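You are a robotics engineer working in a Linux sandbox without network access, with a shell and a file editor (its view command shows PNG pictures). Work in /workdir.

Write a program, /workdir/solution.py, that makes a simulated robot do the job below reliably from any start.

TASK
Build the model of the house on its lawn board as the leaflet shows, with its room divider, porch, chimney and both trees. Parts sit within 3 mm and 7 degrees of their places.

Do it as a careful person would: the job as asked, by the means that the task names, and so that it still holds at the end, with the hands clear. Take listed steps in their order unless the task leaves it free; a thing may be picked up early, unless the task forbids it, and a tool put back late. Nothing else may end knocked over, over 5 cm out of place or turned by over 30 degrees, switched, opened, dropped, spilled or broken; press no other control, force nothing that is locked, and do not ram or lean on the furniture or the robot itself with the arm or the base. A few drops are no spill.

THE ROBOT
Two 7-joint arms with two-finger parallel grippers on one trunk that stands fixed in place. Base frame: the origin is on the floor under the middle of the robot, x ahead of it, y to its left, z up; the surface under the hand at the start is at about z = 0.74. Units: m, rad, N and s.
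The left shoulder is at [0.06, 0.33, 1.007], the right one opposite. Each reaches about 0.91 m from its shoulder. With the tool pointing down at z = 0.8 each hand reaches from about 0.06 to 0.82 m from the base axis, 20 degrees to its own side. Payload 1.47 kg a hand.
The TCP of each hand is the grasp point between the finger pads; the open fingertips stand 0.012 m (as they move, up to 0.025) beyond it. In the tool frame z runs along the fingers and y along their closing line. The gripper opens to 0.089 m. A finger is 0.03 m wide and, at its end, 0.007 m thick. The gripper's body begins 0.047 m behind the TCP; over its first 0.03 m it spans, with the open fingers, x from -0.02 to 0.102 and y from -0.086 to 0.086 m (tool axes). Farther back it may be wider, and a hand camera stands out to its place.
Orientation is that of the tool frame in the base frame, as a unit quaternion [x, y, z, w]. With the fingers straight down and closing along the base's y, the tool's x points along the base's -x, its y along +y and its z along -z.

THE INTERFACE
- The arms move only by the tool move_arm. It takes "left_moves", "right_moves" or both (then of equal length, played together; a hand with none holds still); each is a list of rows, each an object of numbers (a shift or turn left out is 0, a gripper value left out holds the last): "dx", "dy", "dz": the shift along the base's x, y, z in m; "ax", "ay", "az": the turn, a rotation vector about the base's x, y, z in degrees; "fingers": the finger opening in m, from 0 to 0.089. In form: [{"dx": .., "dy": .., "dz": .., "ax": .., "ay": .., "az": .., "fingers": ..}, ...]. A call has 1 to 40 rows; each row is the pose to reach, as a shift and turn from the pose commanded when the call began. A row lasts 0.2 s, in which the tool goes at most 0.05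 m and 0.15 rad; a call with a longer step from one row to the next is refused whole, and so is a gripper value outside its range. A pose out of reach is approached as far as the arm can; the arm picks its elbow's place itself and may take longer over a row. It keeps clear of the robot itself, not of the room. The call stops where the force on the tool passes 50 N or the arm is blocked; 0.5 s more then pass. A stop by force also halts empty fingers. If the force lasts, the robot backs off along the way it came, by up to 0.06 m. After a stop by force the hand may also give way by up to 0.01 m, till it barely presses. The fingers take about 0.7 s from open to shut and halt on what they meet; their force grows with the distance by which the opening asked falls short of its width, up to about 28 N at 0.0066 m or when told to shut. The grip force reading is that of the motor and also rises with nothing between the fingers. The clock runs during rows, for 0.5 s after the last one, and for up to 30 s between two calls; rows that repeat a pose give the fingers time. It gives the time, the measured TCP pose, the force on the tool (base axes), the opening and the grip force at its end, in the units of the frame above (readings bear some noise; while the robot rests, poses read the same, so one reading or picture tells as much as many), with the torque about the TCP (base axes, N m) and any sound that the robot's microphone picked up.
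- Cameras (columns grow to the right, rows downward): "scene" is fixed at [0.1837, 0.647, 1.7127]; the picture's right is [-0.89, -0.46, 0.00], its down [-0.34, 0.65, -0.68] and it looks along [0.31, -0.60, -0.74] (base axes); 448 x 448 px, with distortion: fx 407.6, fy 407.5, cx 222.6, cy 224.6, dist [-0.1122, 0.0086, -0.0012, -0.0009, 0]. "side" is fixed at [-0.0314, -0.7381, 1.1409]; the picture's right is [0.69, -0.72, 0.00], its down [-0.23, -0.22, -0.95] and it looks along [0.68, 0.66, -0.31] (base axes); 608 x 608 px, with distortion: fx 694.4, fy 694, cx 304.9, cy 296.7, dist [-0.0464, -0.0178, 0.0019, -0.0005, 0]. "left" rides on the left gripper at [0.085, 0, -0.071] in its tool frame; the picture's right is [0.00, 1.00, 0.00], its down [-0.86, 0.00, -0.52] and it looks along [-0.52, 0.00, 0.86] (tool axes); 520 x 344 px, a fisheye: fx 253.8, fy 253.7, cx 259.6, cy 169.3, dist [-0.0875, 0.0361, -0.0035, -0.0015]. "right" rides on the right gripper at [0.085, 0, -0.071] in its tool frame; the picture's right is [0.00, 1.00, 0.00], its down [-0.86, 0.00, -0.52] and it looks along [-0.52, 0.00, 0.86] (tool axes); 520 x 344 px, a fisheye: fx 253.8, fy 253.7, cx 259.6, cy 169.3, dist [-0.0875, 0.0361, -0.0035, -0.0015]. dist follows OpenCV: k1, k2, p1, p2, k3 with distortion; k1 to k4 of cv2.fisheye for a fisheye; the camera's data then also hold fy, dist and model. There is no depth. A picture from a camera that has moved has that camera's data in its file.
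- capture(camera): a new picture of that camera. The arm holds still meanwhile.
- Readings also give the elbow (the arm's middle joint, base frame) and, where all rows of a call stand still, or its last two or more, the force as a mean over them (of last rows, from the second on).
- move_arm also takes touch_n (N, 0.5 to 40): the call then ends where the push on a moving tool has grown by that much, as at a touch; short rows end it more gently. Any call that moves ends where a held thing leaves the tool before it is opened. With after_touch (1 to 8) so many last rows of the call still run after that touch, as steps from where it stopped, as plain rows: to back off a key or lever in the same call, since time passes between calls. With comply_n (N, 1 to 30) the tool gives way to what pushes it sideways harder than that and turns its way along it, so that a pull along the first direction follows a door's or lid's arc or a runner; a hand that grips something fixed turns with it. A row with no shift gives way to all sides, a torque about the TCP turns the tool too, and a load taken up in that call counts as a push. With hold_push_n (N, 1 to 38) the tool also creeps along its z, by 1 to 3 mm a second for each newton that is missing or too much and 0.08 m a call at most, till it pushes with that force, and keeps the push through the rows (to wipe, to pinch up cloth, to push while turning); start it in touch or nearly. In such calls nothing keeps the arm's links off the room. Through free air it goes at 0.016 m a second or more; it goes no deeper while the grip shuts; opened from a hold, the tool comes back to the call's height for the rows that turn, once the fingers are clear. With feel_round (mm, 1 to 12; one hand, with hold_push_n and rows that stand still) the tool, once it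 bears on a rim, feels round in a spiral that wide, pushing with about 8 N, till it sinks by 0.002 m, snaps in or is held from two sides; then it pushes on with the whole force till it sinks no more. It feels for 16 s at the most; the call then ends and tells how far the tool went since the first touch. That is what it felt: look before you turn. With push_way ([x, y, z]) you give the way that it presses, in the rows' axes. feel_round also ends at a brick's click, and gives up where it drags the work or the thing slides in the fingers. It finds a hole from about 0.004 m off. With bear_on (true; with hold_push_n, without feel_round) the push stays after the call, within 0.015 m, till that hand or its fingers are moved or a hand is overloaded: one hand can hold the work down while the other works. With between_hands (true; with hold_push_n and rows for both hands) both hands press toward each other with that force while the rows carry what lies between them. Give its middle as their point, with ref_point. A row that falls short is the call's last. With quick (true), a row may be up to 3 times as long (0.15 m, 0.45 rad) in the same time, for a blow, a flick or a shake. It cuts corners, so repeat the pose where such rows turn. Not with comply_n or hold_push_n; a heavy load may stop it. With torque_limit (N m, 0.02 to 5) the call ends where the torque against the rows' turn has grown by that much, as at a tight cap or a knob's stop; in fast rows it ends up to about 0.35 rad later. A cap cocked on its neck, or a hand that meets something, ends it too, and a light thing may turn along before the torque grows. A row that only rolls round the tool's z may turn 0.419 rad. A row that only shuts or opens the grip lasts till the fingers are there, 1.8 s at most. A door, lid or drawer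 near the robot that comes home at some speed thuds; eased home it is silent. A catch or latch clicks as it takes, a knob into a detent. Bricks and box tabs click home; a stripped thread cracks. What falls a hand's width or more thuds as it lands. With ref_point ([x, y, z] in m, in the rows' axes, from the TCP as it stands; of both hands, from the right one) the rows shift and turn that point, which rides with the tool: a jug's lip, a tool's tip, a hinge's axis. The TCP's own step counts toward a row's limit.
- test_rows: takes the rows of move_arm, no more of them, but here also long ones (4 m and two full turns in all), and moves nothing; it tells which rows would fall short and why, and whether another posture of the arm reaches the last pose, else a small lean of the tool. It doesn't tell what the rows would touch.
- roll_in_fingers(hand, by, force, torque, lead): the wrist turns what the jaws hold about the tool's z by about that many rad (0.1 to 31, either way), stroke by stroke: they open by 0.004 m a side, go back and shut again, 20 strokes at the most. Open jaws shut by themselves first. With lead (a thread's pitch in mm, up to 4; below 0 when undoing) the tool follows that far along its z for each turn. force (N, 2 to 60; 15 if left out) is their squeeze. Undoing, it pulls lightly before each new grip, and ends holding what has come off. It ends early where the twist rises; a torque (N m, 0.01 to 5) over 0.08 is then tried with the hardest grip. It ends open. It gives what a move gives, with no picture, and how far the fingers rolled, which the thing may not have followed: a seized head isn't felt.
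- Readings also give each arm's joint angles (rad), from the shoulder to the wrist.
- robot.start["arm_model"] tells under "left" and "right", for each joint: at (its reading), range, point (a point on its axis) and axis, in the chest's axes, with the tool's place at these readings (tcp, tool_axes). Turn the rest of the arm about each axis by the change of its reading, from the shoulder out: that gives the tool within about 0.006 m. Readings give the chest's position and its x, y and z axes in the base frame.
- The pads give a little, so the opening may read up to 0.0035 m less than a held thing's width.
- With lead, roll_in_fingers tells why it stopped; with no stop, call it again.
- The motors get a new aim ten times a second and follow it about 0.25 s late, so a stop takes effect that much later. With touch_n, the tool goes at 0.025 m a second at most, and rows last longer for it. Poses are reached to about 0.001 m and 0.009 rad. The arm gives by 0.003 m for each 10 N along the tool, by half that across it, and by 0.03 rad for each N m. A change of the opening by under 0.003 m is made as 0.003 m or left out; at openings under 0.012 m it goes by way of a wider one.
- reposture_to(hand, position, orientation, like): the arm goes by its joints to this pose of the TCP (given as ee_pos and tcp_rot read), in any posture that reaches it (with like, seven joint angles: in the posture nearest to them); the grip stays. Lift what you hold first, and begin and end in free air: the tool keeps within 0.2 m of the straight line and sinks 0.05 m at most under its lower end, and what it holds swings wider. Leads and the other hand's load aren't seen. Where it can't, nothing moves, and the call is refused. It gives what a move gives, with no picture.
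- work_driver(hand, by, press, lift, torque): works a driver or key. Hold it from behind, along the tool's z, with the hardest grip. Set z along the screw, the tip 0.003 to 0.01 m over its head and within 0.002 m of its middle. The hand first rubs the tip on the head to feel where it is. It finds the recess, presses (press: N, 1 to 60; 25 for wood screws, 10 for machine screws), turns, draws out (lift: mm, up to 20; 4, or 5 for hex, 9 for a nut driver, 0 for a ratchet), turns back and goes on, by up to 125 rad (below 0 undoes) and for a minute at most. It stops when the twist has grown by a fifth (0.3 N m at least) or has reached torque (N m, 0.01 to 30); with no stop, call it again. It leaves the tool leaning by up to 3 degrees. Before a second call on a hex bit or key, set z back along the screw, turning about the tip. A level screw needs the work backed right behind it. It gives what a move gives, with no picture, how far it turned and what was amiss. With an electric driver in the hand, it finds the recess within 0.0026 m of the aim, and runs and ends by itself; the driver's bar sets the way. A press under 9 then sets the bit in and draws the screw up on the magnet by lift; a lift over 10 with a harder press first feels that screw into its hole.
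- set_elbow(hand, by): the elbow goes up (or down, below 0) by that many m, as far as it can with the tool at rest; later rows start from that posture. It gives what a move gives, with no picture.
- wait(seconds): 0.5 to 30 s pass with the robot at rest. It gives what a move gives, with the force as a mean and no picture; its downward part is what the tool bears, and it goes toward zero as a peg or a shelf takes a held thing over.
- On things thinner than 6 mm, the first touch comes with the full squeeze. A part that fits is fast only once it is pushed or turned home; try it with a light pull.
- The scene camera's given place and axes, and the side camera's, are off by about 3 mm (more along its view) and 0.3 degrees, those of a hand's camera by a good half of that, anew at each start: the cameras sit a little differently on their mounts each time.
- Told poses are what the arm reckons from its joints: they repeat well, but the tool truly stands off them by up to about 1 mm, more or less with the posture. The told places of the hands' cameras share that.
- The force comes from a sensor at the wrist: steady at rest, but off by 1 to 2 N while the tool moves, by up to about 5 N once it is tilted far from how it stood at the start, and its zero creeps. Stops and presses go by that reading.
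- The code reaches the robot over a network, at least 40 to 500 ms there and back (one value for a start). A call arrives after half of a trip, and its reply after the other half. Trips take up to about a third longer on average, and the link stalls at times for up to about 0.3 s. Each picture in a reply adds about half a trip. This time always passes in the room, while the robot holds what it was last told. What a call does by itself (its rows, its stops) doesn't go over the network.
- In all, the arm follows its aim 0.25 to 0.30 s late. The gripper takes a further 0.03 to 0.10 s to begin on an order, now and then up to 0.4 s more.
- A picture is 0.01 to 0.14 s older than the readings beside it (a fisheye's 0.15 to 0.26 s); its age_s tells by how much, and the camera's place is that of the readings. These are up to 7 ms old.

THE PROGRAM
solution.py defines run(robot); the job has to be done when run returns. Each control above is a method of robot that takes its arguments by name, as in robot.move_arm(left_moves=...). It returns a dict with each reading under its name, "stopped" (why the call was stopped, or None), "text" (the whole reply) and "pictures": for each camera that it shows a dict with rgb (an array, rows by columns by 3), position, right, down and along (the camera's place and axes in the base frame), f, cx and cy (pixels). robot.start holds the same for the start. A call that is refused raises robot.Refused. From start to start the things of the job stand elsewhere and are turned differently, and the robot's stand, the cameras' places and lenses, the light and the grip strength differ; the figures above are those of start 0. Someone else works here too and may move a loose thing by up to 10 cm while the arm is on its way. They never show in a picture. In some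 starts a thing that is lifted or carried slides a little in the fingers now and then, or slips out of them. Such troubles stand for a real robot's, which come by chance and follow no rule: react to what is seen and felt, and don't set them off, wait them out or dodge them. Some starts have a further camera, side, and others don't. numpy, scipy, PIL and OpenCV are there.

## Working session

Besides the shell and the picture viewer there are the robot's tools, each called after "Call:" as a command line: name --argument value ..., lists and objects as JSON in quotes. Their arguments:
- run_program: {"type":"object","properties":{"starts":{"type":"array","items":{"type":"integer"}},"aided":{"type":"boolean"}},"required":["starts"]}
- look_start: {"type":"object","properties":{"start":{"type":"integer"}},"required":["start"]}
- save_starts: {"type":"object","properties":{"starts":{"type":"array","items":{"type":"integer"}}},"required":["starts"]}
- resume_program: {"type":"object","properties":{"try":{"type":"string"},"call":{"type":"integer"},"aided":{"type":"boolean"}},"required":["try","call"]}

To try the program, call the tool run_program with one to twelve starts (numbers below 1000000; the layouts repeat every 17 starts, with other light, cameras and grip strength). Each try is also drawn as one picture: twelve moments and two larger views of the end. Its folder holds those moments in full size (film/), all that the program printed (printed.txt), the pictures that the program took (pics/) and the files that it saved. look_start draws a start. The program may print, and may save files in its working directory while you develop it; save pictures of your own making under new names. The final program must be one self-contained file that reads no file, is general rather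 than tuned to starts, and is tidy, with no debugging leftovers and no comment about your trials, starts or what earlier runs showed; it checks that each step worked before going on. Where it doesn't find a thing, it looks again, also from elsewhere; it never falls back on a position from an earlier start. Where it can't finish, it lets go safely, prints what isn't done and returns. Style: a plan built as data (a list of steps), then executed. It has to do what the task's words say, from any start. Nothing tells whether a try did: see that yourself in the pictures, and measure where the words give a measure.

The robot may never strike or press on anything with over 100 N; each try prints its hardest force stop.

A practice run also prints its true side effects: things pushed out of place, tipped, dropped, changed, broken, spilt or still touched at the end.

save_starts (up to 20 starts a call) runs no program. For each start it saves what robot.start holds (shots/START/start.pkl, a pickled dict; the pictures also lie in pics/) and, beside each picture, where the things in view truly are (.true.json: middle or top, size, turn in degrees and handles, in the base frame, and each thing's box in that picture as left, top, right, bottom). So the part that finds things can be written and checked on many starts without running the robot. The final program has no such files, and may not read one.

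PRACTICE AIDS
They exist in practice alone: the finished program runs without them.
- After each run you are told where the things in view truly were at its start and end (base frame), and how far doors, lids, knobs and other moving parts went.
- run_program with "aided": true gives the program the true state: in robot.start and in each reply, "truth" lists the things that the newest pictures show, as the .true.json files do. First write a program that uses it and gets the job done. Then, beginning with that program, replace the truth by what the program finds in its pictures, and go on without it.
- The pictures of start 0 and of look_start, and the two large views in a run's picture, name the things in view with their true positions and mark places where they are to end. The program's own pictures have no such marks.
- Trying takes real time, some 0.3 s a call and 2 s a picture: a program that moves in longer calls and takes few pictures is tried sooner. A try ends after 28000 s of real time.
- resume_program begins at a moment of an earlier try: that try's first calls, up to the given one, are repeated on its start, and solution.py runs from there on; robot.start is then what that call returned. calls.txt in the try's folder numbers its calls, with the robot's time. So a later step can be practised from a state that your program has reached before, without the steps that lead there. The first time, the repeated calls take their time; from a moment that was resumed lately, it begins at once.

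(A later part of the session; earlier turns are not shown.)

```bash
cd /workdir; cat src/1_geometry.py src/2_models.py
```

```text
"""Builds the model house on its lawn board, in the order of the leaflet.

The program keeps a small 3D model of every part, fits these models to the pictures of the
two hand cameras, and plans each grasp against them.  Lengths are in metres, except in the
part drawings and wherever MM stands beside a number.
"""
import itertools
from contextlib import suppress
from dataclasses import dataclass
from functools import cached_property, lru_cache

import cv2
import numpy as np
from scipy.spatial import ConvexHull
from scipy.spatial.transform import Rotation

MM = 1e-3
X, Y, Z = np.eye(3)
HANDS = ("left", "right")


class Trouble(Exception):
    """A step did not work out as planned."""


# ---------------------------------------------------------------------------- geometry

def unit(vectors):
    return vectors / (np.linalg.norm(vectors, axis=-1, keepdims=True) + 1e-12)


def turn(vectors):
    """Rotation matrices of rotation vectors."""
    return Rotation.from_rotvec(vectors).as_matrix()


def turn_vector(matrices):
    return Rotation.from_matrix(matrices).as_rotvec()


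def about(axis, degrees):
    return turn(np.radians(degrees) * np.asarray(axis, float))


def pose(position=(0, 0, 0), rotation=np.eye(3)):
    matrix = np.eye(4)
    matrix[:3, :3], matrix[:3, 3] = rotation, position
    return matrix


def inverse(frame):
    return pose(-frame[:3, :3].T @ frame[:3, 3], frame[:3, :3].T)


def apply(frame, points):
    return points @ frame[:3, :3].T + frame[:3, 3]


def shifted(frame, shift):
    return pose(frame[:3, 3] + shift, frame[:3, :3])


def turned(frame, rotation, pivot):
    return pose(pivot + rotation @ (frame[:3, 3] - pivot), rotation @ frame[:3, :3])


def between(first, second, share):
    rotation = turn(share * turn_vector(second[:3, :3] @ first[:3, :3].T)) @ first[:3, :3]
    return pose((1 - share) * first[:3, 3] + share * second[:3, 3], rotation)


def trace(corners, step, angle=7.5):
    """Poses in small steps along straight lines through these ones, without the first."""
    path = []
    for first, second in zip(corners, corners[1:]):
        count = int(np.max(np.divide(gap(first, second), (step, angle)))) + 1
        path += [between(first, second, (k + 1) / count) for k in range(count)]
    return path


def gap(first, second):
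    """Distance and angle in degrees between two poses."""
    angle = np.linalg.norm(turn_vector(second[:3, :3] @ first[:3, :3].T))
    return np.linalg.norm(second[:3, 3] - first[:3, 3]), np.degrees(angle)


def slant(first, second):
    """Angle in degrees between two unit vectors."""
    return np.degrees(np.arccos(np.clip(first @ second, -1, 1)))


def swing(first, second):
    """The smallest rotation that takes one unit vector to another."""
    return about(unit(np.cross(first, second)), slant(first, second))


def upright(frame):
    return pose(frame[:3, 3], swing(frame[:3, 2], Z) @ frame[:3, :3])


class Solid:
    """A convex body of one colour, given by its corners in millimetres."""

    def __init__(self, corners, colour):
        self.corners, self.colour = np.array(corners, float) * MM, colour
        hull = ConvexHull(self.corners)
        normals = hull.equations[:, :3]
        kinds, face = np.unique(np.argmax(normals @ normals.T > 0.99999, axis=1), return_inverse=True)
        self.planes = hull.equations[kinds]
        self.triangles, self.normals = self.corners[hull.simplices], normals
        self.edges = [(*self.corners[np.delete(hull.simplices[i], k)], normals[i], normals[j])
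                      for i, others in enumerate(hull.neighbors) for k, j in enumerate(others)
                      if face[i] < face[j]]


def box(xs, ys, zs, colour):
    return Solid(list(itertools.product(xs, ys, zs)), colour)


def plate(outline, ys, colour):
    """A plate with this outline in x and z."""
    return Solid([(x, y, z) for x, z in outline for y in ys], colour)


def lathe(profile, colour, middle=(0, 0), sides=20):
    """A round body from pairs of radius and height."""
    angles = np.arange(sides) * 2 * np.pi / sides
    return Solid([(middle[0] + r * np.cos(a), middle[1] + r * np.sin(a), z)
                  for r, z in profile for a in angles], colour)


class Shape:
    """A union of solids, with points along its edges and on its surface."""

    def __init__(self, solids, spacing=3 * MM):
        self.planes = np.vstack([solid.planes for solid in solids])
        counts = [len(solid.planes) for solid in solids]
        self.firsts = np.cumsum([0] + counts[:-1])
        self.owner = np.repeat(np.arange(len(solids)), counts)
        self.colours = np.array([COLOUR_NAMES.index(solid.colour) for solid in solids])
        corners = np.vstack([solid.corners for solid in solids])
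        self.hull = corners[ConvexHull(corners).vertices]
        self.middle = (corners.min(0) + corners.max(0)) / 2
        self.radius = np.linalg.norm(corners - self.middle, axis=1).max()
        random = np.random.default_rng(0)
        self._sample_edges(solids, spacing, random)
        self._sample_surface(solids, spacing, random)

    def _sample_edges(self, solids, spacing, random):
        rows = []
        for start, end, first, second in (edge for solid in solids for edge in solid.edges):
            length = np.linalg.norm(end - start)
            count = max(1, round(length / spacing * 2))
            for share in (np.arange(count) + 0.5) / count:
                rows.append([*(start + share * (end - start)), *unit(end - start), *first, *second,
                             length / count * random.random() ** -1])
        rows = np.array(rows)
        rows = rows[self.depth(rows[:, :3]) > -0.3 * MM]
        self.edge_points, self.edge_ways = rows[:, :3], rows[:, 3:6]
        self.edge_normals, self.edge_rank = (rows[:, 6:9], rows[:, 9:12]), rows[:, 12]
        self.edge_sharp = np.sum(rows[:, 6:9] * rows[:, 9:12], axis=1) < 0.8

    def _sample_surface(self, solids, spacing, random):
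        triangles = np.vstack([solid.triangles for solid in solids])
        normals = np.vstack([solid.normals for solid in solids])
        colours = np.repeat(self.colours, [len(solid.triangles) for solid in solids])
        sides = triangles[:, 1:] - triangles[:, :1]
        areas = np.linalg.norm(np.cross(sides[:, 0], sides[:, 1]), axis=1) / 2
        count = max(600, int(areas.sum() / spacing ** 2))
        chosen = random.choice(len(areas), count, p=areas / areas.sum())
        points = np.einsum("nk,nkd->nd", random.dirichlet(np.ones(3), count), triangles[chosen])
        outer = self.depth(points + 0.01 * MM * normals[chosen]) > 0
        self.points, self.normals = points[outer], normals[chosen][outer]
        self.point_colours, self.area = colours[chosen][outer], areas.sum() * outer.mean()
        self.cloud = np.vstack([self.points, self.edge_points[self.edge_sharp][::2], self.hull])

    def depth(self, points):
        """Roughly how far the points lie outside the shape; below zero they are inside."""
        heights = points @ self.planes[:, :3].T + self.planes[:, 3]
        return np.maximum.reduceat(heights, self.firsts, axis=1).min(axis=1)

    def cast(self, origin, ways):
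        """Distance, colour and surface normal where rays from one origin meet the shape."""
        slopes = ways @ self.planes[:, :3].T
        slopes[slopes == 0] = 1e-12
        reach = -(self.planes[:, :3] @ origin + self.planes[:, 3]) / slopes
        entries = np.where(slopes < 0, reach, -np.inf)
        enter = np.maximum.reduceat(entries, self.firsts, axis=1)
        leave = np.minimum.reduceat(np.where(slopes > 0, reach, np.inf), self.firsts, axis=1)
        enter[(enter > leave) | (enter < 0)] = np.inf
        solid = enter.argmin(axis=1)
        plane = np.where(self.owner == solid[:, None], entries, -np.inf).argmax(axis=1)
        return enter.min(axis=1), self.colours[solid], self.planes[plane, :3]


# ---------------------------------------------------------------------------- the kit

# Mean and spread of log(red / green), log(blue / green) and log brightness, against the table.
COLOURS = {
    "table": (0.0, 0.0, -0.1, 0.018, 0.018, 0.17),
    "lawn": (-0.26, -0.5, -0.45, 0.03, 0.05, 0.18),
    "soil": (0.2, -0.2, -1.35, 0.06, 0.09, 0.2),
    "floor": (0.23, -0.4, -0.2, 0.025, 0.04, 0.2),
    "white": (0.01, -0.045, 0.0, 0.018, 0.028, 0.28),
    "hole": (0.15, -0.28, -1.3, 0.15, 0.2, 0.45),
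    "wood": (0.2, -0.32, -0.3, 0.03, 0.045, 0.28),
    "yellow": (0.22, -0.96, -0.45, 0.04, 0.13, 0.28),
    "cream": (0.06, -0.15, -0.25, 0.027, 0.04, 0.33),
    "blue": (-0.13, 0.09, -0.45, 0.027, 0.03, 0.3),
    "pane": (-0.05, 0.04, -0.8, 0.06, 0.07, 0.33),
    "red": (0.8, -0.15, -0.8, 0.13, 0.1, 0.3),
    "brick": (0.47, -0.14, -0.7, 0.08, 0.045, 0.25),
    "stone": (0.0, -0.03, -0.2, 0.018, 0.022, 0.25),
    "slate": (-0.05, 0.08, -0.65, 0.02, 0.027, 0.22),
    "orange": (0.5, -0.63, -0.5, 0.05, 0.07, 0.28),
    "bark": (0.22, -0.25, -0.85, 0.07, 0.08, 0.28),
    "needles": (-0.33, -0.24, -0.9, 0.05, 0.05, 0.25),
    "black": (0.01, -0.03, -1.4, 0.04, 0.06, 0.25),
}
COLOUR_NAMES = list(COLOURS)

FOOT = 8            # how deep a foot goes into its slot
BOARD_HEIGHT = 20
STAND_HEIGHT = 18
PITCH = 36 / 55     # slope of the roof
RIDGE = 48.5        # height of the roof's underside, at the ridge, over its lowest edge


def patch(xs, ys, colour, layer=1):
    """A coloured rectangle on a level face."""
    return box(xs, ys, (-1, 0.02 * layer), colour)


def bore(middle, radius):
    return lathe([(radius, -1), (radius, 0.06)], "hole", middle, sides=12)


def slot(middle, length, width=8):
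    (x, y), a, b = middle, length / 2 + 0.1, width / 2 + 0.1
    return patch((x - a, x + a), (y - b, y + b), "hole", layer=3)


def tab(middle, length, width=8, colour="wood", height=FOOT + 1):
    rings = [(-1, 0), (0, 3), (0, height)]
    return Solid([(middle + i * (length / 2 + less), j * (width / 2 + less), z)
                  for less, z in rings for i in (-1, 1) for j in (-1, 1)], colour)


def window(x):
    return box((x - 10.8, x + 10.8), (-4.1, 4.1), (34.3, 58), "pane")


def post(radius, height, colour):
    return lathe([(radius - 1, 0), (radius, 3), (radius, height)], colour)


def board_shape():
    solids = [box((-150, 150), (-100, 100), (-BOARD_HEIGHT, 0), "soil"),
              patch((-150, 150), (-100, 100), "lawn"), patch((-85.2, 85.2), (-30.1, 80.1), "floor", 2),
              patch((-40.2, 40.2), (-72, -30.1), "white", 2), patch((-16.2, 16.2), (-100, -72), "white", 2),
              slot((0, 76), 120), slot((0, -26), 16), slot((-35, 25), 8, 60), slot((50, 53), 18, 18)]
    for side in (-1, 1):
        solids += [slot((81 * side, 25), 8, 80), slot((43 * side, -26), 40),
                   bore((28 * side, -54), 5.2), bore((122 * side, -55), 4.1)]
    return Shape(solids, spacing=5 * MM)


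def roof_shape():
    def slab(section, side, ys, colour):
        return Solid([(x, side * y, RIDGE - PITCH * y + z) for x, z in section for y in ys], colour)

    solids = [box((-96, 96), (-4.8, 4.8), (RIDGE, 63), "slate"),
              slab(itertools.product((40, 60), (4.6, 5.7)), 1, (18, 38), "hole")]
    for side in (-1, 1):
        solids.append(slab(itertools.product((-96, 96), (0, 5.6)), side, (0, 66.2), "slate"))
        solids += [slab([(86 * end, 1), (92 * end, 1), (92 * end, -5.2), (91 * end, -5.2)], side, (0, 66), "white")
                   for end in (-1, 1)]
    return Shape(solids, spacing=4 * MM)


def make_shapes():
    ball = [(19 * np.sin(a), 45 - 19 * np.cos(a)) for a in np.linspace(0.15, np.pi - 0.15, 10)]
    tiers = [[(17, 26.3), (17, 34.3), (8.5, 46)], [(13.5, 44.5), (13.5, 51.5), (7, 66)],
             [(9, 64), (9, 69.5), (2.5, 85)]]
    return {
        "board": board_shape(),
        "rack": Shape([box((-82, 82), (-110, 110), (-STAND_HEIGHT, 0), "wood"),
                       slot((0, -88), 60), slot((-43, -44), 40), slot((43, -44), 40),
                       slot((0, 0), 120), slot((0, 44), 80), slot((0, 88), 80)], spacing=5 * MM),
        "holder": Shape([box((-80, 80), (-50, 50), (-STAND_HEIGHT, 0), "wood"),
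                         slot((-56, -28), 16), bore((0, -28), 5.2), bore((56, -28), 5.2),
                         bore((-56, 28), 4.1), bore((0, 28), 4.1), slot((56, 28), 18, 18)], spacing=4 * MM),
        "divider": Shape([box((-46.5, 46.5), (-4, 4), (FOOT, 68), "yellow"), tab(0, 60)]),
        "door": Shape([box((-12, 12), (-4, 4), (FOOT, 52), "red"), tab(0, 16)], spacing=2 * MM),
        "doorway wall": Shape([box((-76.5, -13), (-4, 4), (FOOT, 75), "cream"),
                               box((13, 76.5), (-4, 4), (FOOT, 75), "cream"),
                               box((-20, 20), (-4, 4), (54, 75), "cream"),
                               tab(-43, 40), tab(43, 40), window(-52), window(52)]),
        "window wall": Shape([box((-76.5, 76.5), (-4, 4), (FOOT, 75), "cream"), tab(0, 120),
                              window(-50), window(0), window(50)]),
        "gable": Shape([plate([(-55, FOOT), (55, FOOT), (55, 75), (0, 111), (-55, 75)], (-4, 4), "blue"),
                        tab(0, 80), window(0)]),
        "column": Shape([post(5, 56, "white"), lathe([(2.6, 55), (2.6, 61.5), (1.8, 64)], "white", sides=12)],
                        spacing=2 * MM),
        "canopy": Shape([box((-23, 23), (-40, 40), (0, 10), "slate")]
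                        + [lathe([(2.9, -0.06), (2.9, 10.06)], "hole", (0, y), 12) for y in (-28, 28)]),
        "roof": roof_shape(),
        "chimney": Shape([tab(0, 17.7, 17.7, "brick", 132), box((-11, 11), (-11, 11), (130.5, 136), "stone")]),
        "maple": Shape([post(4, 28, "bark"), lathe(ball, "orange", sides=24)], spacing=2 * MM),
        "fir": Shape([post(4, 28, "bark")] + [lathe(tier, "needles") for tier in tiers], spacing=2 * MM),
    }


SHAPES = make_shapes()
ROUND = ("column", "maple", "fir")
TURNS_ALIKE = {"roof": 1, "chimney": 4, **dict.fromkeys(ROUND, 24)}

# The ways in which a part can lie on a level surface: turns away from upright.
LYING = {"door": [(X, 90), (Y, 90)], "column": [(Y, 90)], "chimney": [(Y, 89)], "canopy": [(Y, 90)],
         "fir": [(Y, 101), (Y, 64)], "maple": [(Y, 70)], "roof": [(X, 138), (X, -138)]}


def socket(x, y, degrees=0, z=-FOOT):
    """The pose of a part on a board or stand, from millimetres."""
    return pose(np.array([x, y, z]) * MM, about(Z, degrees))


STOCK = {
    "rack": [("divider", socket(0, -88)), ("doorway wall", socket(0, -44)), ("window wall", socket(0, 0)),
             ("gable", socket(0, 44)), ("gable", socket(0, 88))],
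    "holder": [("door", socket(-56, -28)), ("column", socket(0, -28)), ("column", socket(56, -28)),
               ("chimney", socket(56, 28))],
}
TREE_SOCKETS = [socket(-56, 28), socket(0, 28)]


class Thing:
    """Something on the table and where it is believed to be; it moves with its base, if it has one."""

    def __init__(self, name, shape, local=None, base=None):
        self.name, self.shape, self.local, self.base = name, shape, local, base
        self.grasped = None     # its pose in the fingers when they took it

    @property
    def frame(self):
        return self.local if self.base is None else self.base.frame @ self.local

    @frame.setter
    def frame(self, frame):
        self.local = frame if self.base is None else inverse(self.base.frame) @ frame

    @property
    def middle(self):
        return apply(self.frame, self.shape.middle)

    def attach(self, base):
        frame, self.base = self.frame, base
        self.frame = frame

    def symmetries(self):
        count = TURNS_ALIKE.get(self.name, 2)
        return np.array([pose(rotation=about(Z, 360 * k / count)) for k in range(count)])

    def resting(self, rotation, level):
        """The pose over the origin in which it touches a level surface."""
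        return pose((0, 0, level - (self.shape.hull @ rotation[2]).min()), rotation)

    def error(self, goal):
        """Distance and angle from a pose, allowing for its symmetry."""
        distance = np.linalg.norm(self.middle - apply(goal, self.shape.middle))
        if self.name in ROUND:
            return distance, slant(self.frame[:3, 2], goal[:3, 2])
        return distance, min(gap(self.frame, goal @ symmetry)[1] for symmetry in self.symmetries())
```

```bash
cd /workdir; cat src/3_vision.py src/4_arms.py
```

```text
# ---------------------------------------------------------------------------- the gripper

def finger_reach(opening):
    """How far the fingertips stand beyond the TCP."""
    return np.sqrt(0.055 ** 2 - (opening / 2 - 0.009) ** 2) - 0.0292


@lru_cache(maxsize=None)
def finger_shape(opening):
    """The two fingers in the tool's frame."""
    inner, tip = opening / 2 / MM + 0.2, finger_reach(opening) / MM - 2.5
    outline = [(-16, tip - 40), (16, tip - 40), (16, tip - 2.7), (13.3, tip), (-13.3, tip), (-16, tip - 2.7)]
    return Shape([solid for side in (-1, 1) for solid in (
        plate(outline, (side * inner, side * (inner + 5.9)), "black"),
        box((-8, 8), (side * (inner + 4), side * (inner + 12.7)), (tip - 40, tip - 8), "black"))])


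def gripper_boxes(opening):
    """Boxes around the fingers, knuckles, body, camera and wrist: lower and upper corners."""
    inner, tip = opening / 2 / MM, finger_reach(opening) / MM
    boxes = []
    for half, ys, zs in ((15, (0, 7), (tip - 42, tip)), (10, (0, 14), (tip - 42, tip - 8)),
                         (18, (3, 20), (tip - 58, tip - 41)), (18, (3, 34), (-50, tip - 52)),
                         (12, (3, 44), (-60, tip - 59))):
        for side in (-1, 1):
            low, high = sorted(side * (inner + y) for y in ys)
            boxes.append([(-half, low, zs[0]), (half, high, zs[1])])
    boxes += [[(-22, -58, -75), (22, 58, -46)], [(-38, -58, -140), (38, 58, -70)],
              [(66, -24, -98), (106, 24, -56)], [(30, -10, -135), (85, 10, -85)],
              [(-68, -24, -135), (-30, 24, -95)], [(-48, -48, -200), (48, 48, -135)],
              [(-85, -85, -310), (85, 85, -200)]]
    return np.array(boxes) * MM


@lru_cache(maxsize=None)
def gripper_shade(opening):
    """All of the gripper that can hide something from a camera, fingers apart."""
    boxes = gripper_boxes(opening)[4:-1] / MM
    return Shape([box(*zip(*corners), "black") for corners in boxes], spacing=20 * MM)


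# ---------------------------------------------------------------------------- vision

COLOUR_TABLE = np.array(list(COLOURS.values()))
TABLE_COLOUR, BLACK, UNKNOWN = COLOUR_NAMES.index("table"), COLOUR_NAMES.index("black"), -1
COARSE = 2          # pixels to a cell of the colour maps
WORKSPACE = np.array([(0.2, -0.7), (0.95, 0.7)])        # the corners of where things are looked for


class View:
    """One picture of a hand camera."""

    def __init__(self, picture, correction):
        axes = np.array([picture["right"], picture["down"], picture["along"]]).T
        self.frame = pose(picture["position"], Rotation.from_matrix(axes).as_matrix()) @ correction
        self.image = np.asarray(picture["rgb"], np.float32)
        self.focal = np.array([picture["f"], picture.get("fy", picture["f"])])
        self.centre = np.array([picture["cx"], picture["cy"]])
        self.distortion = np.append(np.asarray(picture["dist"])[::-1], 1)
        self.grey, self.table, self.grippers = None, None, []
        self._maps = None

    @property
    def origin(self):
        return self.frame[:3, 3]

    def project(self, points):
        local = (points - self.origin) @ self.frame[:3, :3]
        aside = np.hypot(local[..., 0], local[..., 1]) + 1e-12
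        angle = np.minimum(np.arctan2(aside, local[..., 2]), 1.5)
        scale = angle * np.polyval(self.distortion, angle ** 2) / aside
        return local[..., :2] * scale[..., None] * self.focal + self.centre

    def rays(self, pixels):
        flat = (pixels - self.centre) / self.focal
        bent = np.linalg.norm(flat, axis=-1, keepdims=True)
        angles = np.linspace(0, 1.5, 300)
        angle = np.interp(bent, angles * np.polyval(self.distortion, angles ** 2), angles)
        return np.concatenate([unit(flat) * np.sin(angle), np.cos(angle)], axis=-1) @ self.frame[:3, :3].T

    def shows(self, pixels, border=0):
        size = np.array(self.image.shape[1::-1]) - 1
        inside = np.all((pixels >= border) & (pixels <= size - border), axis=-1)
        return inside & (np.linalg.norm(pixels - self.centre, axis=-1) < 250 - border)

    def colours(self, pixels):
        maps = pixels.astype(np.float32)
        return cv2.remap(self.image, maps[..., 0], maps[..., 1], cv2.INTER_LINEAR,
                         borderMode=cv2.BORDER_REPLICATE)

    def tints(self, colours):
        logs = np.log(colours * (140 / self.grey) + 6) - np.log(146)
        return np.stack([logs[..., 0] - logs[..., 1], logs[..., 2] - logs[..., 1], logs.mean(axis=-1)], axis=-1)

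    def likeness(self, colours, kinds, shade=0):
        """How much colours look like those of the kit, from 0 to 1; shade is an allowance for dark ones."""
        table = COLOUR_TABLE[kinds]
        misfit = self.tints(colours) - table[..., :3]
        misfit = np.sum((misfit / table[..., 3:] / (1 + shade * np.maximum(-misfit[..., 2:], 0))) ** 2, axis=-1)
        return np.where(kinds == UNKNOWN, 0.5, 1 / (1 + (misfit / 9) ** 2))

    def cast(self, rays, things):
        """Distance, colour and surface normal of what the model holds along these rays."""
        distance = np.where(rays[:, 2] < -0.05, (self.table - self.origin[2]) / np.minimum(rays[:, 2], -0.05), 9.0)
        colour = np.where(distance < 9, TABLE_COLOUR, UNKNOWN)
        normal = np.tile(Z, (len(rays), 1))
        for thing in dict.fromkeys((*things, *self.grippers)):
            towards = thing.middle - self.origin
            near = np.flatnonzero(towards @ towards - np.maximum(rays @ towards, 0) ** 2 < thing.shape.radius ** 2)
            if len(near):
                rotation = thing.frame[:3, :3]
                reach, kind, facing = thing.shape.cast(apply(inverse(thing.frame), self.origin), rays[near] @ rotation)
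                first = reach < distance[near]
                near = near[first]
                distance[near], normal[near] = reach[first], facing[first] @ rotation.T
                colour[near] = kind[first]
        return distance, colour, normal

    def balance(self, things, widths, with_tint):
        """Adjusts grey, the table's colour in this picture, by those pixels that look as expected."""
        pixels = np.mgrid[10:self.image.shape[1]:12, 10:self.image.shape[0]:12].reshape(2, -1).T
        rays = self.rays(pixels)
        distance, kinds, _ = self.cast(rays, things)
        usable = self.shows(pixels, 8) & (kinds != BLACK) & (distance < 0.6) \
            & (self.origin[0] + distance * rays[:, 0] > 0.42)
        colours = self.colours(pixels[None])[0][usable]
        for width in widths:
            misfit = self.tints(colours) - COLOUR_TABLE[kinds[usable], :3]
            alike = (np.abs(misfit[:, :2]).max(axis=1) < width) & (colours[:, 1] > 50)
            if alike.sum() > 20:
                red, blue, bright = np.median(misfit[alike], axis=0)
                self.grey = self.grey * np.exp(bright + with_tint * (np.array([red, 0, blue]) - (red + blue) / 3))

    def maps(self):
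        """Rays of a coarse grid of pixels, and the likeness of each cell to each colour."""
        if self._maps is None:
            small = cv2.resize(self.image, None, fx=1 / COARSE, fy=1 / COARSE, interpolation=cv2.INTER_AREA)
            cells = np.stack(np.meshgrid(*map(np.arange, small.shape[1::-1])), axis=-1)
            pixels = (cells + 0.5) * COARSE - 0.5
            likeness = self.likeness(small[:, :, None], np.arange(len(COLOURS)))
            self._maps = self.rays(pixels), self.shows(pixels), likeness.astype(np.float32)
        return self._maps


def find_edges(view, thing, things, reach, shade=0):
    """Points on a thing's visible edges, their sideways directions in pixels per metre, how many
    pixels that way the picture has its edge, and how much each can be trusted."""
    shape = thing.shape
    sight = apply(inverse(thing.frame), view.origin) - shape.edge_points
    first, second = (np.sum(normals * sight, axis=1) > 0 for normals in shape.edge_normals)
    span = np.linalg.norm(np.cross(shape.edge_ways, sight), axis=1) / np.sum(sight ** 2, axis=1)
    spacing = 4 if shape.radius > 0.09 else 2
    keep = ((first != second) | (first & shape.edge_sharp)) & (shape.edge_rank * span * view.focal[0] > spacing)
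    points, ways = apply(thing.frame, shape.edge_points[keep]), shape.edge_ways[keep] @ thing.frame[:3, :3].T
    keep = view.shows(view.project(points), 4)
    points, ways = points[keep], ways[keep]

    sight = points - view.origin
    distance = np.linalg.norm(sight, axis=1)
    aside = unit(np.cross(sight, ways))
    nudge = aside * (distance * 1.5 / view.focal[0])[:, None]
    hit = view.cast(unit(np.vstack([sight, sight - nudge, sight + nudge])), things)
    depth, kinds, normals = (np.split(values, 3) for values in hit)
    differ = (kinds[1] != kinds[2]) | (np.sum(normals[1] * normals[2], axis=1) < 0.8) \
        | (np.abs(depth[1] - depth[2]) > 0.01)
    keep = (depth[0] > distance - 0.5 * MM) & differ & ((kinds[1] != BLACK) | (kinds[2] != BLACK))
    if not keep.any():
        return np.zeros((0, 3)), np.zeros((0, 3)), np.zeros(0), np.zeros(0), np.zeros(0, bool)
    points, ways, aside, before, after = (v[keep] for v in (points, ways, aside, kinds[1], kinds[2]))

    pixels = view.project(points)
    along = unit(view.project(points + 0.1 * MM * ways) - pixels)
    across = along[:, ::-1] * [1, -1]
    scale = np.sum((view.project(points + 0.1 * MM * aside) - pixels) * across, axis=1) / (0.1 * MM)
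    across *= np.sign(scale)[:, None]
    steps = np.arange(-reach - 2.5, reach + 2.6, 0.5)
    lines = pixels[:, None] + steps[:, None] * across[:, None]
    colours = sum(view.colours(lines + k * along[:, None]) for k in (-1, 0, 1)) / 3
    change = np.linalg.norm(colours[:, 4:] - colours[:, :-4], axis=2)
    lower, middle, upper = change[:, 2:-4], change[:, 3:-3], change[:, 4:-2]
    likely = (view.likeness(colours[:, :-10], before[:, None], shade) + 0.1) \
        * (view.likeness(colours[:, 10:], after[:, None], shade) + 0.1)
    worth = middle / (middle + 20) * np.sqrt(likely) * ((middle >= lower) & (middle > upper) & (middle > 5))
    best = np.arange(len(points)), np.argmax(worth / (1 + (steps[5:-5] / reach) ** 2), axis=1)
    finer = 0.25 * (lower - upper)[best] / np.minimum((lower + upper - 2 * middle)[best], -1e-6)
    offsets = steps[5:-5][best[1]] + np.clip(finer, -0.25, 0.25)
    return points, aside * np.abs(scale)[:, None], offsets, worth[best], before != after


class Freedom:
    """Things, or a camera, that may be off as one: by about shift (mm) and tilt (degrees)."""

    def __init__(self, members, shift, tilt, axes=np.eye(3), pivot=None):
        self.members, self.axes = members, axes
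        self.pivot = members[0].middle if pivot is None else pivot
        self.spread = np.r_[np.ones(3) * MM * shift, np.ones(3) * np.radians(tilt)]

    def slopes(self, points, ways):
        return np.hstack([ways @ self.axes, np.cross(points - self.pivot, ways) @ self.axes])

    def moved(self, frame, change):
        return shifted(turned(frame, turn(self.axes @ change[3:]), self.pivot), self.axes @ change[:3])


def fit(freedoms, views, things, reaches=(8, 5, 3, 2, 2)):
    """Moves things and cameras until the model's edges lie on those in the pictures.

    Gives, for each of the things, how many of its edge points were found and how many were sought.
    """
    starts = {member: member.frame for freedom in freedoms for member in freedom.members}
    movers = [member for member in starts if isinstance(member, Thing)]
    pairs, things = list(itertools.product(views, movers)), [*movers, *things]
    stiffness = np.diag(np.concatenate([freedom.spread for freedom in freedoms]) ** -2)
    change = np.zeros(len(stiffness))
    for reach in reaches:
        found = [find_edges(view, thing, things, reach) for view, thing in pairs]
        slopes = np.vstack([np.hstack([each.slopes(*edges[:2]) * ((thing in each.members) - (view in each.members))
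                                       for each in freedoms]) for (view, thing), edges in zip(pairs, found)])
        offsets, worth, distinct = (np.concatenate([edges[k] for edges in found]) for k in (2, 3, 4))
        step = np.zeros(len(change))
        for width in np.geomspace(reach, max(0.7, reach / 4), 5):
            weights = worth / (1 + ((offsets - slopes @ step) / width) ** 2) ** 2
            step = np.linalg.solve(slopes.T @ (slopes * weights[:, None]) + stiffness,
                                   slopes.T @ (weights * offsets) - stiffness @ change)
        change += step
        for member, frame in starts.items():
            for freedom, share in zip(freedoms, change.reshape(-1, 6)):
                frame = freedom.moved(frame, share) if member in freedom.members else frame
            member.frame = frame
    agree = distinct & (np.abs(offsets - slopes @ step) < 1.3) & (worth > 0.15)
    owners = np.repeat([movers.index(thing) for _, thing in pairs], [len(edges[0]) for edges in found])
    return {thing: np.array([agree[owners == k].sum(), distinct[owners == k].sum()]) for k, thing in enumerate(movers)}


def support(thing, views, things):
    """By how many the edge points of a thing that the pictures bear out exceed those that they don't."""
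    found = (find_edges(view, thing, things, 2, shade=1.2)[2:] for view in views)
    return sum(distinct @ (2 * worth * np.exp(-offsets ** 2 / 2) - 0.6) for offsets, worth, distinct in found)


def visible(view, points, things):
    sight = points - view.origin
    free = view.cast(unit(sight), things)[0] > np.linalg.norm(sight, axis=1) - 1.5 * MM
    return free & view.shows(view.project(points))


def colour_match(group, views, things, count=200):
    """The share of a group's visible surface that has the right colour, and its size in pixels."""
    right = size = 0
    for view, thing in itertools.product(views, group):
        shape, frame = thing.shape, thing.frame
        points, normals = apply(frame, shape.points[:count]), shape.normals[:count] @ frame[:3, :3].T
        sight = view.origin - points
        pixels = np.maximum(np.sum(sight * normals, axis=1), 0) / np.linalg.norm(sight, axis=1) ** 3 \
            * shape.area / count * view.focal[0] ** 2 * visible(view, points, [*group, *things])
        right += pixels @ view.likeness(view.colours(view.project(points)[None])[0], shape.point_colours[:count])
        size += pixels.sum()
    return right / max(size, 1), size


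class Evidence:
    """How much better a group of things would explain a picture than the rest of the model does."""

    def __init__(self, view, others):
        self.view = view
        rays, valid, likeness = view.maps()
        depth, colour, _ = view.cast(rays.reshape(-1, 3), others)
        self.depth, colour = depth.reshape(valid.shape), colour.reshape(valid.shape)
        explained = np.take_along_axis(likeness, colour[..., None], axis=2)
        self.gain = (likeness - np.maximum(explained, 0.35)) * (valid & (colour != BLACK))[..., None]

    def seeds(self, colour):
        """Origins and directions of the rays to the cells on the table that have this colour and are unexplained."""
        view = self.view
        cells = cv2.erode((self.gain[..., colour] > 0.3).astype(np.uint8), np.ones((2, 2), np.uint8))
        rays = view.maps()[0][cells > 0]
        rays = rays[rays[:, 2] < -0.3]
        spots = view.origin + rays * (view.table + 0.02 - view.origin[2]) / rays[:, 2:]
        rays = rays[np.all((spots[:, :2] > WORKSPACE[0]) & (spots[:, :2] < WORKSPACE[1]), axis=1)]
        return np.hstack([np.tile(view.origin, (len(rays), 1)), rays])

    def score(self, points, normals, colours, areas):
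        """The gain, in pixels, from surface points of several trial poses."""
        view = self.view
        sight = view.origin - points
        distance = np.linalg.norm(sight, axis=-1)
        cells = np.floor((view.project(points) + 0.5) / COARSE).astype(int)
        column, row = (np.clip(cells[..., k], 0, self.depth.shape[1 - k] - 1) for k in (0, 1))
        seen = (column == cells[..., 0]) & (row == cells[..., 1]) & (distance < self.depth[row, column] + 0.006)
        pixels = np.maximum(np.sum(sight * normals, axis=-1), 0) / distance ** 3 * areas * view.focal[0] ** 2
        return np.sum(self.gain[row, column, colours] * pixels * seen, axis=-1), np.sum(pixels * seen, axis=-1)


class Search:
    """Looks for a group of things by their colours, trying many poses of the first of them."""

    def __init__(self, group, views, things):
        self.random = np.random.default_rng(int(views[-1].image.sum()))
        self.evidence = [Evidence(view, [thing for thing in things if thing not in group]) for view in views]
        self.places = [np.eye(4) if thing is group[0] else inverse(group[0].frame) @ thing.frame for thing in group]
        count = 150 if len(group) == 1 else 80
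        parts = [(apply(place, shape.points[:count]), shape.normals[:count] @ place[:3, :3].T,
                  shape.point_colours[:count], np.full(count, shape.area / count))
                 for place, shape in zip(self.places, (thing.shape for thing in group))]
        self.points, self.normals, self.colours, self.areas = map(np.concatenate, zip(*parts))
        self.middle = group[0].shape.middle

    def rate(self, frames):
        """Gain and visible size, in pixels, at each of these poses."""
        rotations = np.swapaxes(frames[:, :3, :3], 1, 2)
        points, normals = self.points @ rotations + frames[:, None, :3, 3], self.normals @ rotations
        return np.sum([each.score(points, normals, self.colours, self.areas) for each in self.evidence], axis=0)

    def guesses(self, rests, count=4000):
        """Poses, turned and slid from resting ones, that cover a pixel of one of the group's main colours."""
        shares = np.bincount(self.colours, self.areas * (self.colours != COLOUR_NAMES.index("soil")))
        colours, found = np.flatnonzero(shares > 0.4 * shares.max()), [np.zeros((0, 4, 4))]
        for colour in colours:
            seeds = np.vstack([each.seeds(colour) for each in self.evidence])
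            if len(seeds):
                seeds, frames, points = (self.random.choice(each, count // len(colours))
                                         for each in (seeds, rests, self.points[self.colours == colour]))
                frames[:, :3, :3] = turn(self.random.uniform(0, 2 * np.pi, (len(frames), 1)) * Z) @ frames[:, :3, :3]
                points = np.einsum("nij,nj->ni", frames[:, :3, :3], points)
                reach = (points[:, 2] + frames[:, 2, 3] - seeds[:, 2]) / seeds[:, 5]
                frames[:, :2, 3] = (seeds[:, :3] + reach[:, None] * seeds[:, 3:] - points)[:, :2]
                found.append(frames)
        return np.concatenate(found)

    def improve(self, frames, shift, tilt, axes=np.eye(3), keep=8, rounds=7, tries=30):
        """Lets the best few unlike poses climb by ever smaller random steps; best first."""
        frames = frames[np.argsort(-self.rate(frames)[0])]
        best = []
        for frame in frames[:300]:
            if len(best) < keep and all(np.abs((frame - other)[:3] * [1, 1, 1, 20]).max() > 0.4 for other in best):
                best.append(frame)
        best = np.array(best)
        for size in np.geomspace(1, 0.12, rounds):
            steps = self.random.normal(size=(len(best) * tries, 6)) * np.r_[np.array(shift) * MM, np.radians(tilt)] * size
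            steps[::tries] = 0
            trials = np.repeat(best, tries, axis=0)
            middles = trials[:, :3, :3] @ self.middle + trials[:, :3, 3] + steps[:, :3] @ axes.T
            trials[:, :3, :3] = turn(steps[:, 3:] @ axes.T) @ trials[:, :3, :3]
            trials[:, :3, 3] = middles - trials[:, :3, :3] @ self.middle
            gains = self.rate(trials)[0].reshape(len(best), tries)
            best = trials.reshape(len(best), tries, 4, 4)[np.arange(len(best)), gains.argmax(axis=1)]
        return best[np.argsort(-gains.max(axis=1))]


# ---------------------------------------------------------------------------- the arms

DOWN = np.diag([-1.0, 1.0, -1.0])
WIDE_OPEN = 0.089
HAND_LENGTH, WRIST_OFFSET, ARM_LENGTH = 0.247, 0.076, 0.649


class Arm:
    """The joints of one arm, and the poses that it can reach."""

    def __init__(self, start, side):
        model = start["arm_model"][side]
        chest = pose(start["chest position"], np.transpose(start["chest axes"]))
        self.zero = np.array(model["at"])
        self.limits = np.transpose(model["range"]) + [[0.2], [-0.2]]
        self.limits[0, [3, 5]] = 0.55, 0.3      # the elbow and the wrist stay a little bent
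        self.points = apply(chest, np.array(model["point"]))
        self.axes = unit(np.array(model["axis"]) @ chest[:3, :3].T)
        self.tool = chest @ pose(model["tcp"], np.transpose(model["tool_axes"]))
        self.shoulder = self.points[0]

    def stretch(self, tools):
        """How far the arm must be stretched for these poses of the tool; at 1 it is straight."""
        along = tools[..., :3, 2]
        way = self.shoulder - tools[..., :3, 3] + HAND_LENGTH * along
        height = np.sum(way * along, axis=-1)
        aside = np.linalg.norm(way - height[..., None] * along, axis=-1)
        return np.hypot(height, aside - WRIST_OFFSET) / ARM_LENGTH

    def roll(self, tools):
        """Roughly the angle of the last joint: zero when the camera is on the far side of the hand."""
        outward = tools[..., :3, 3] - HAND_LENGTH * tools[..., :3, 2] - self.shoulder
        sideways = np.cross(Z, outward)
        return np.arctan2(np.sum(tools[..., :3, 0] * sideways, axis=-1), -np.sum(tools[..., :3, 1] * sideways, axis=-1))

    def forward(self, joints):
        frame, points, axes = np.eye(4), [], []
        for point, axis, rotation in zip(self.points, self.axes, turn(self.axes * (joints - self.zero)[:, None])):
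            points.append(apply(frame, point))
            axes.append(frame[:3, :3] @ axis)
            frame = frame @ pose(point - rotation @ point, rotation)
        return frame @ self.tool, np.array(points), np.array(axes)

    def follow(self, path, joints):
        """The joint angles at the end of a path, with the elbow kept as it is; None if it is out of reach."""
        for goal in path:
            for _ in range(25):
                tool, points, axes = self.forward(joints)
                error = np.r_[goal[:3, 3] - tool[:3, 3], 0.3 * turn_vector(goal[:3, :3] @ tool[:3, :3].T)]
                if np.linalg.norm(error) < MM:
                    break
                slopes = np.vstack([np.cross(axes, tool[:3, 3] - points).T, 0.3 * axes.T]) * (np.arange(7) != 2)
                step = slopes.T @ np.linalg.solve(slopes @ slopes.T + 1e-4 * np.eye(6), error)
                joints = np.clip(joints + step * min(1, 0.4 / np.abs(step).max()), *self.limits)
            else:
                return None
        return joints

    def posture(self, goal):
        """Joint angles with the elbow up that reach a pose, or None."""
        outward = goal[:3, 3] - HAND_LENGTH * goal[:3, 2] - self.shoulder
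        heading, mirror = np.arctan2(outward[1], outward[0]), self.axes[0, 2]
        return self.follow([goal], np.array([heading * mirror, 0.4, 0, 1.5, 0, 1.2, -self.roll(goal) * mirror]))


class Hand:
    """Moves one gripper and knows where it is."""

    def __init__(self, robot, side):
        self.robot, self.side, self.arm = robot, side, Arm(robot.start, side)
        self.outward = np.sign(self.arm.shoulder[1])
        self.tool = Thing("tool", None)
        self.read(robot.start)
        self.mount = inverse(self.frame) @ View(robot.start["pictures"][side], np.eye(4)).frame
        self.correction, self.grey, self.pinch = np.eye(4), np.full(3, 140.0), None

    @property
    def frame(self):
        return self.tool.frame

    def read(self, reply):
        rotation = Rotation.from_quat(reply[f"{self.side}_tcp_rot"]).as_matrix()
        self.tool.frame = pose(reply[f"{self.side}_ee_pos"], rotation)
        self.width, self.joints = reply[f"{self.side}_grip_width"], np.array(reply[f"{self.side}_joint angles"])

    def rows(self, path, **extra):
        rows, twist = [], np.zeros(3)
        for frame in path:
            shift = frame[:3, 3] - self.frame[:3, 3]
            short = np.degrees(turn_vector(frame[:3, :3] @ self.frame[:3, :3].T))
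            twist = min(short, short - 360 * unit(short), key=lambda way: np.linalg.norm(way - twist))
            rows.append(dict(zip(("dx", "dy", "dz", "ax", "ay", "az"), np.r_[shift, twist].tolist()), **extra))
        return {f"{self.side}_moves": rows}

    def can_follow(self, path):
        return "short" not in self.robot.test_rows(**self.rows(path))["text"]

    def move(self, *corners, step=0.035, touch=None, **extra):
        """Goes through these poses in straight lines; tells whether it got there without a touch."""
        path = trace([self.frame, *corners], step) + [corners[-1]]
        for part in np.array_split(path, (len(path) + 19) // 20):
            reply = self.robot.move_arm(**self.rows(part, **extra), **({"touch_n": touch} if touch else {}))
            self.read(reply)
            if reply["stopped"] and touch and "as much as was asked" in reply["stopped"]:
                return False
            if reply["stopped"]:
                raise Trouble(f"the {self.side} hand was stopped: {reply['stopped']}")
            if "out of reach" in reply["text"]:
                back = shifted(self.frame, 0.015 * unit((self.arm.shoulder - self.frame[:3, 3]) * [1, 1, 0]) + 0.01 * Z)
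                self.read(self.robot.move_arm(**self.rows([back] * 2), touch_n=5))
                raise Trouble(f"the {self.side} hand can't reach that far")
        if not touch and gap(self.frame, corners[-1])[0] > 0.003:       # the arm had given way to a push before
            self.read(self.robot.move_arm(**self.rows(trace([self.frame, corners[-1]], 0.01))))
        return True

    def shift(self, way, **options):
        return self.move(shifted(self.frame, way), **options)

    def grip(self, opening):
        self.read(self.robot.move_arm(**self.rows([self.frame] * 2, fingers=float(opening))))

    def reposture(self, goal, joints):
        try:
            self.read(self.robot.reposture_to(hand=self.side, position=goal[:3, 3].tolist(), like=joints.tolist(),
                                              orientation=Rotation.from_matrix(goal[:3, :3]).as_quat().tolist()))
        except self.robot.Refused as refusal:
            raise Trouble(f"the {self.side} arm can't change its posture: {refusal}")

    def outline(self):
        """The fingers and the rest of the gripper as things."""
        opening = round(self.width, 3)
        return [Thing("fingers", finger_shape(opening), self.frame), Thing("body", gripper_shade(opening), self.frame)]

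    def look(self):
        view = View(self.robot.capture(camera=self.side)["pictures"][self.side], self.correction)
        self.tool.frame = view.frame @ inverse(self.mount @ self.correction)
        view.grey = self.grey
        return view

    def calibrate(self, views):
        """Finds how the camera really sits, from where the open fingers appear in its pictures."""
        errors = []
        for view in views:
            told = view.frame
            fingers = Thing("fingers", finger_shape(round(self.width, 4)), told @ inverse(self.mount))
            others, view.grippers = view.grippers, []
            fit([Freedom([view], 3, 0.15, pivot=view.origin), Freedom([fingers], 0.01, 0.01)], [view], [],
                reaches=(10, 6, 4, 2, 2))
            error, view.frame, view.grippers = inverse(told) @ view.frame, told, others
            errors.append(np.r_[error[:3, 3], turn_vector(error[:3, :3])])
        error = np.median(errors, axis=0)
        self.correction, self.grey = pose(error[:3], turn(error[3:])), np.median([view.grey for view in views], axis=0)
        for view in views:
            view.frame = view.frame @ self.correction
```

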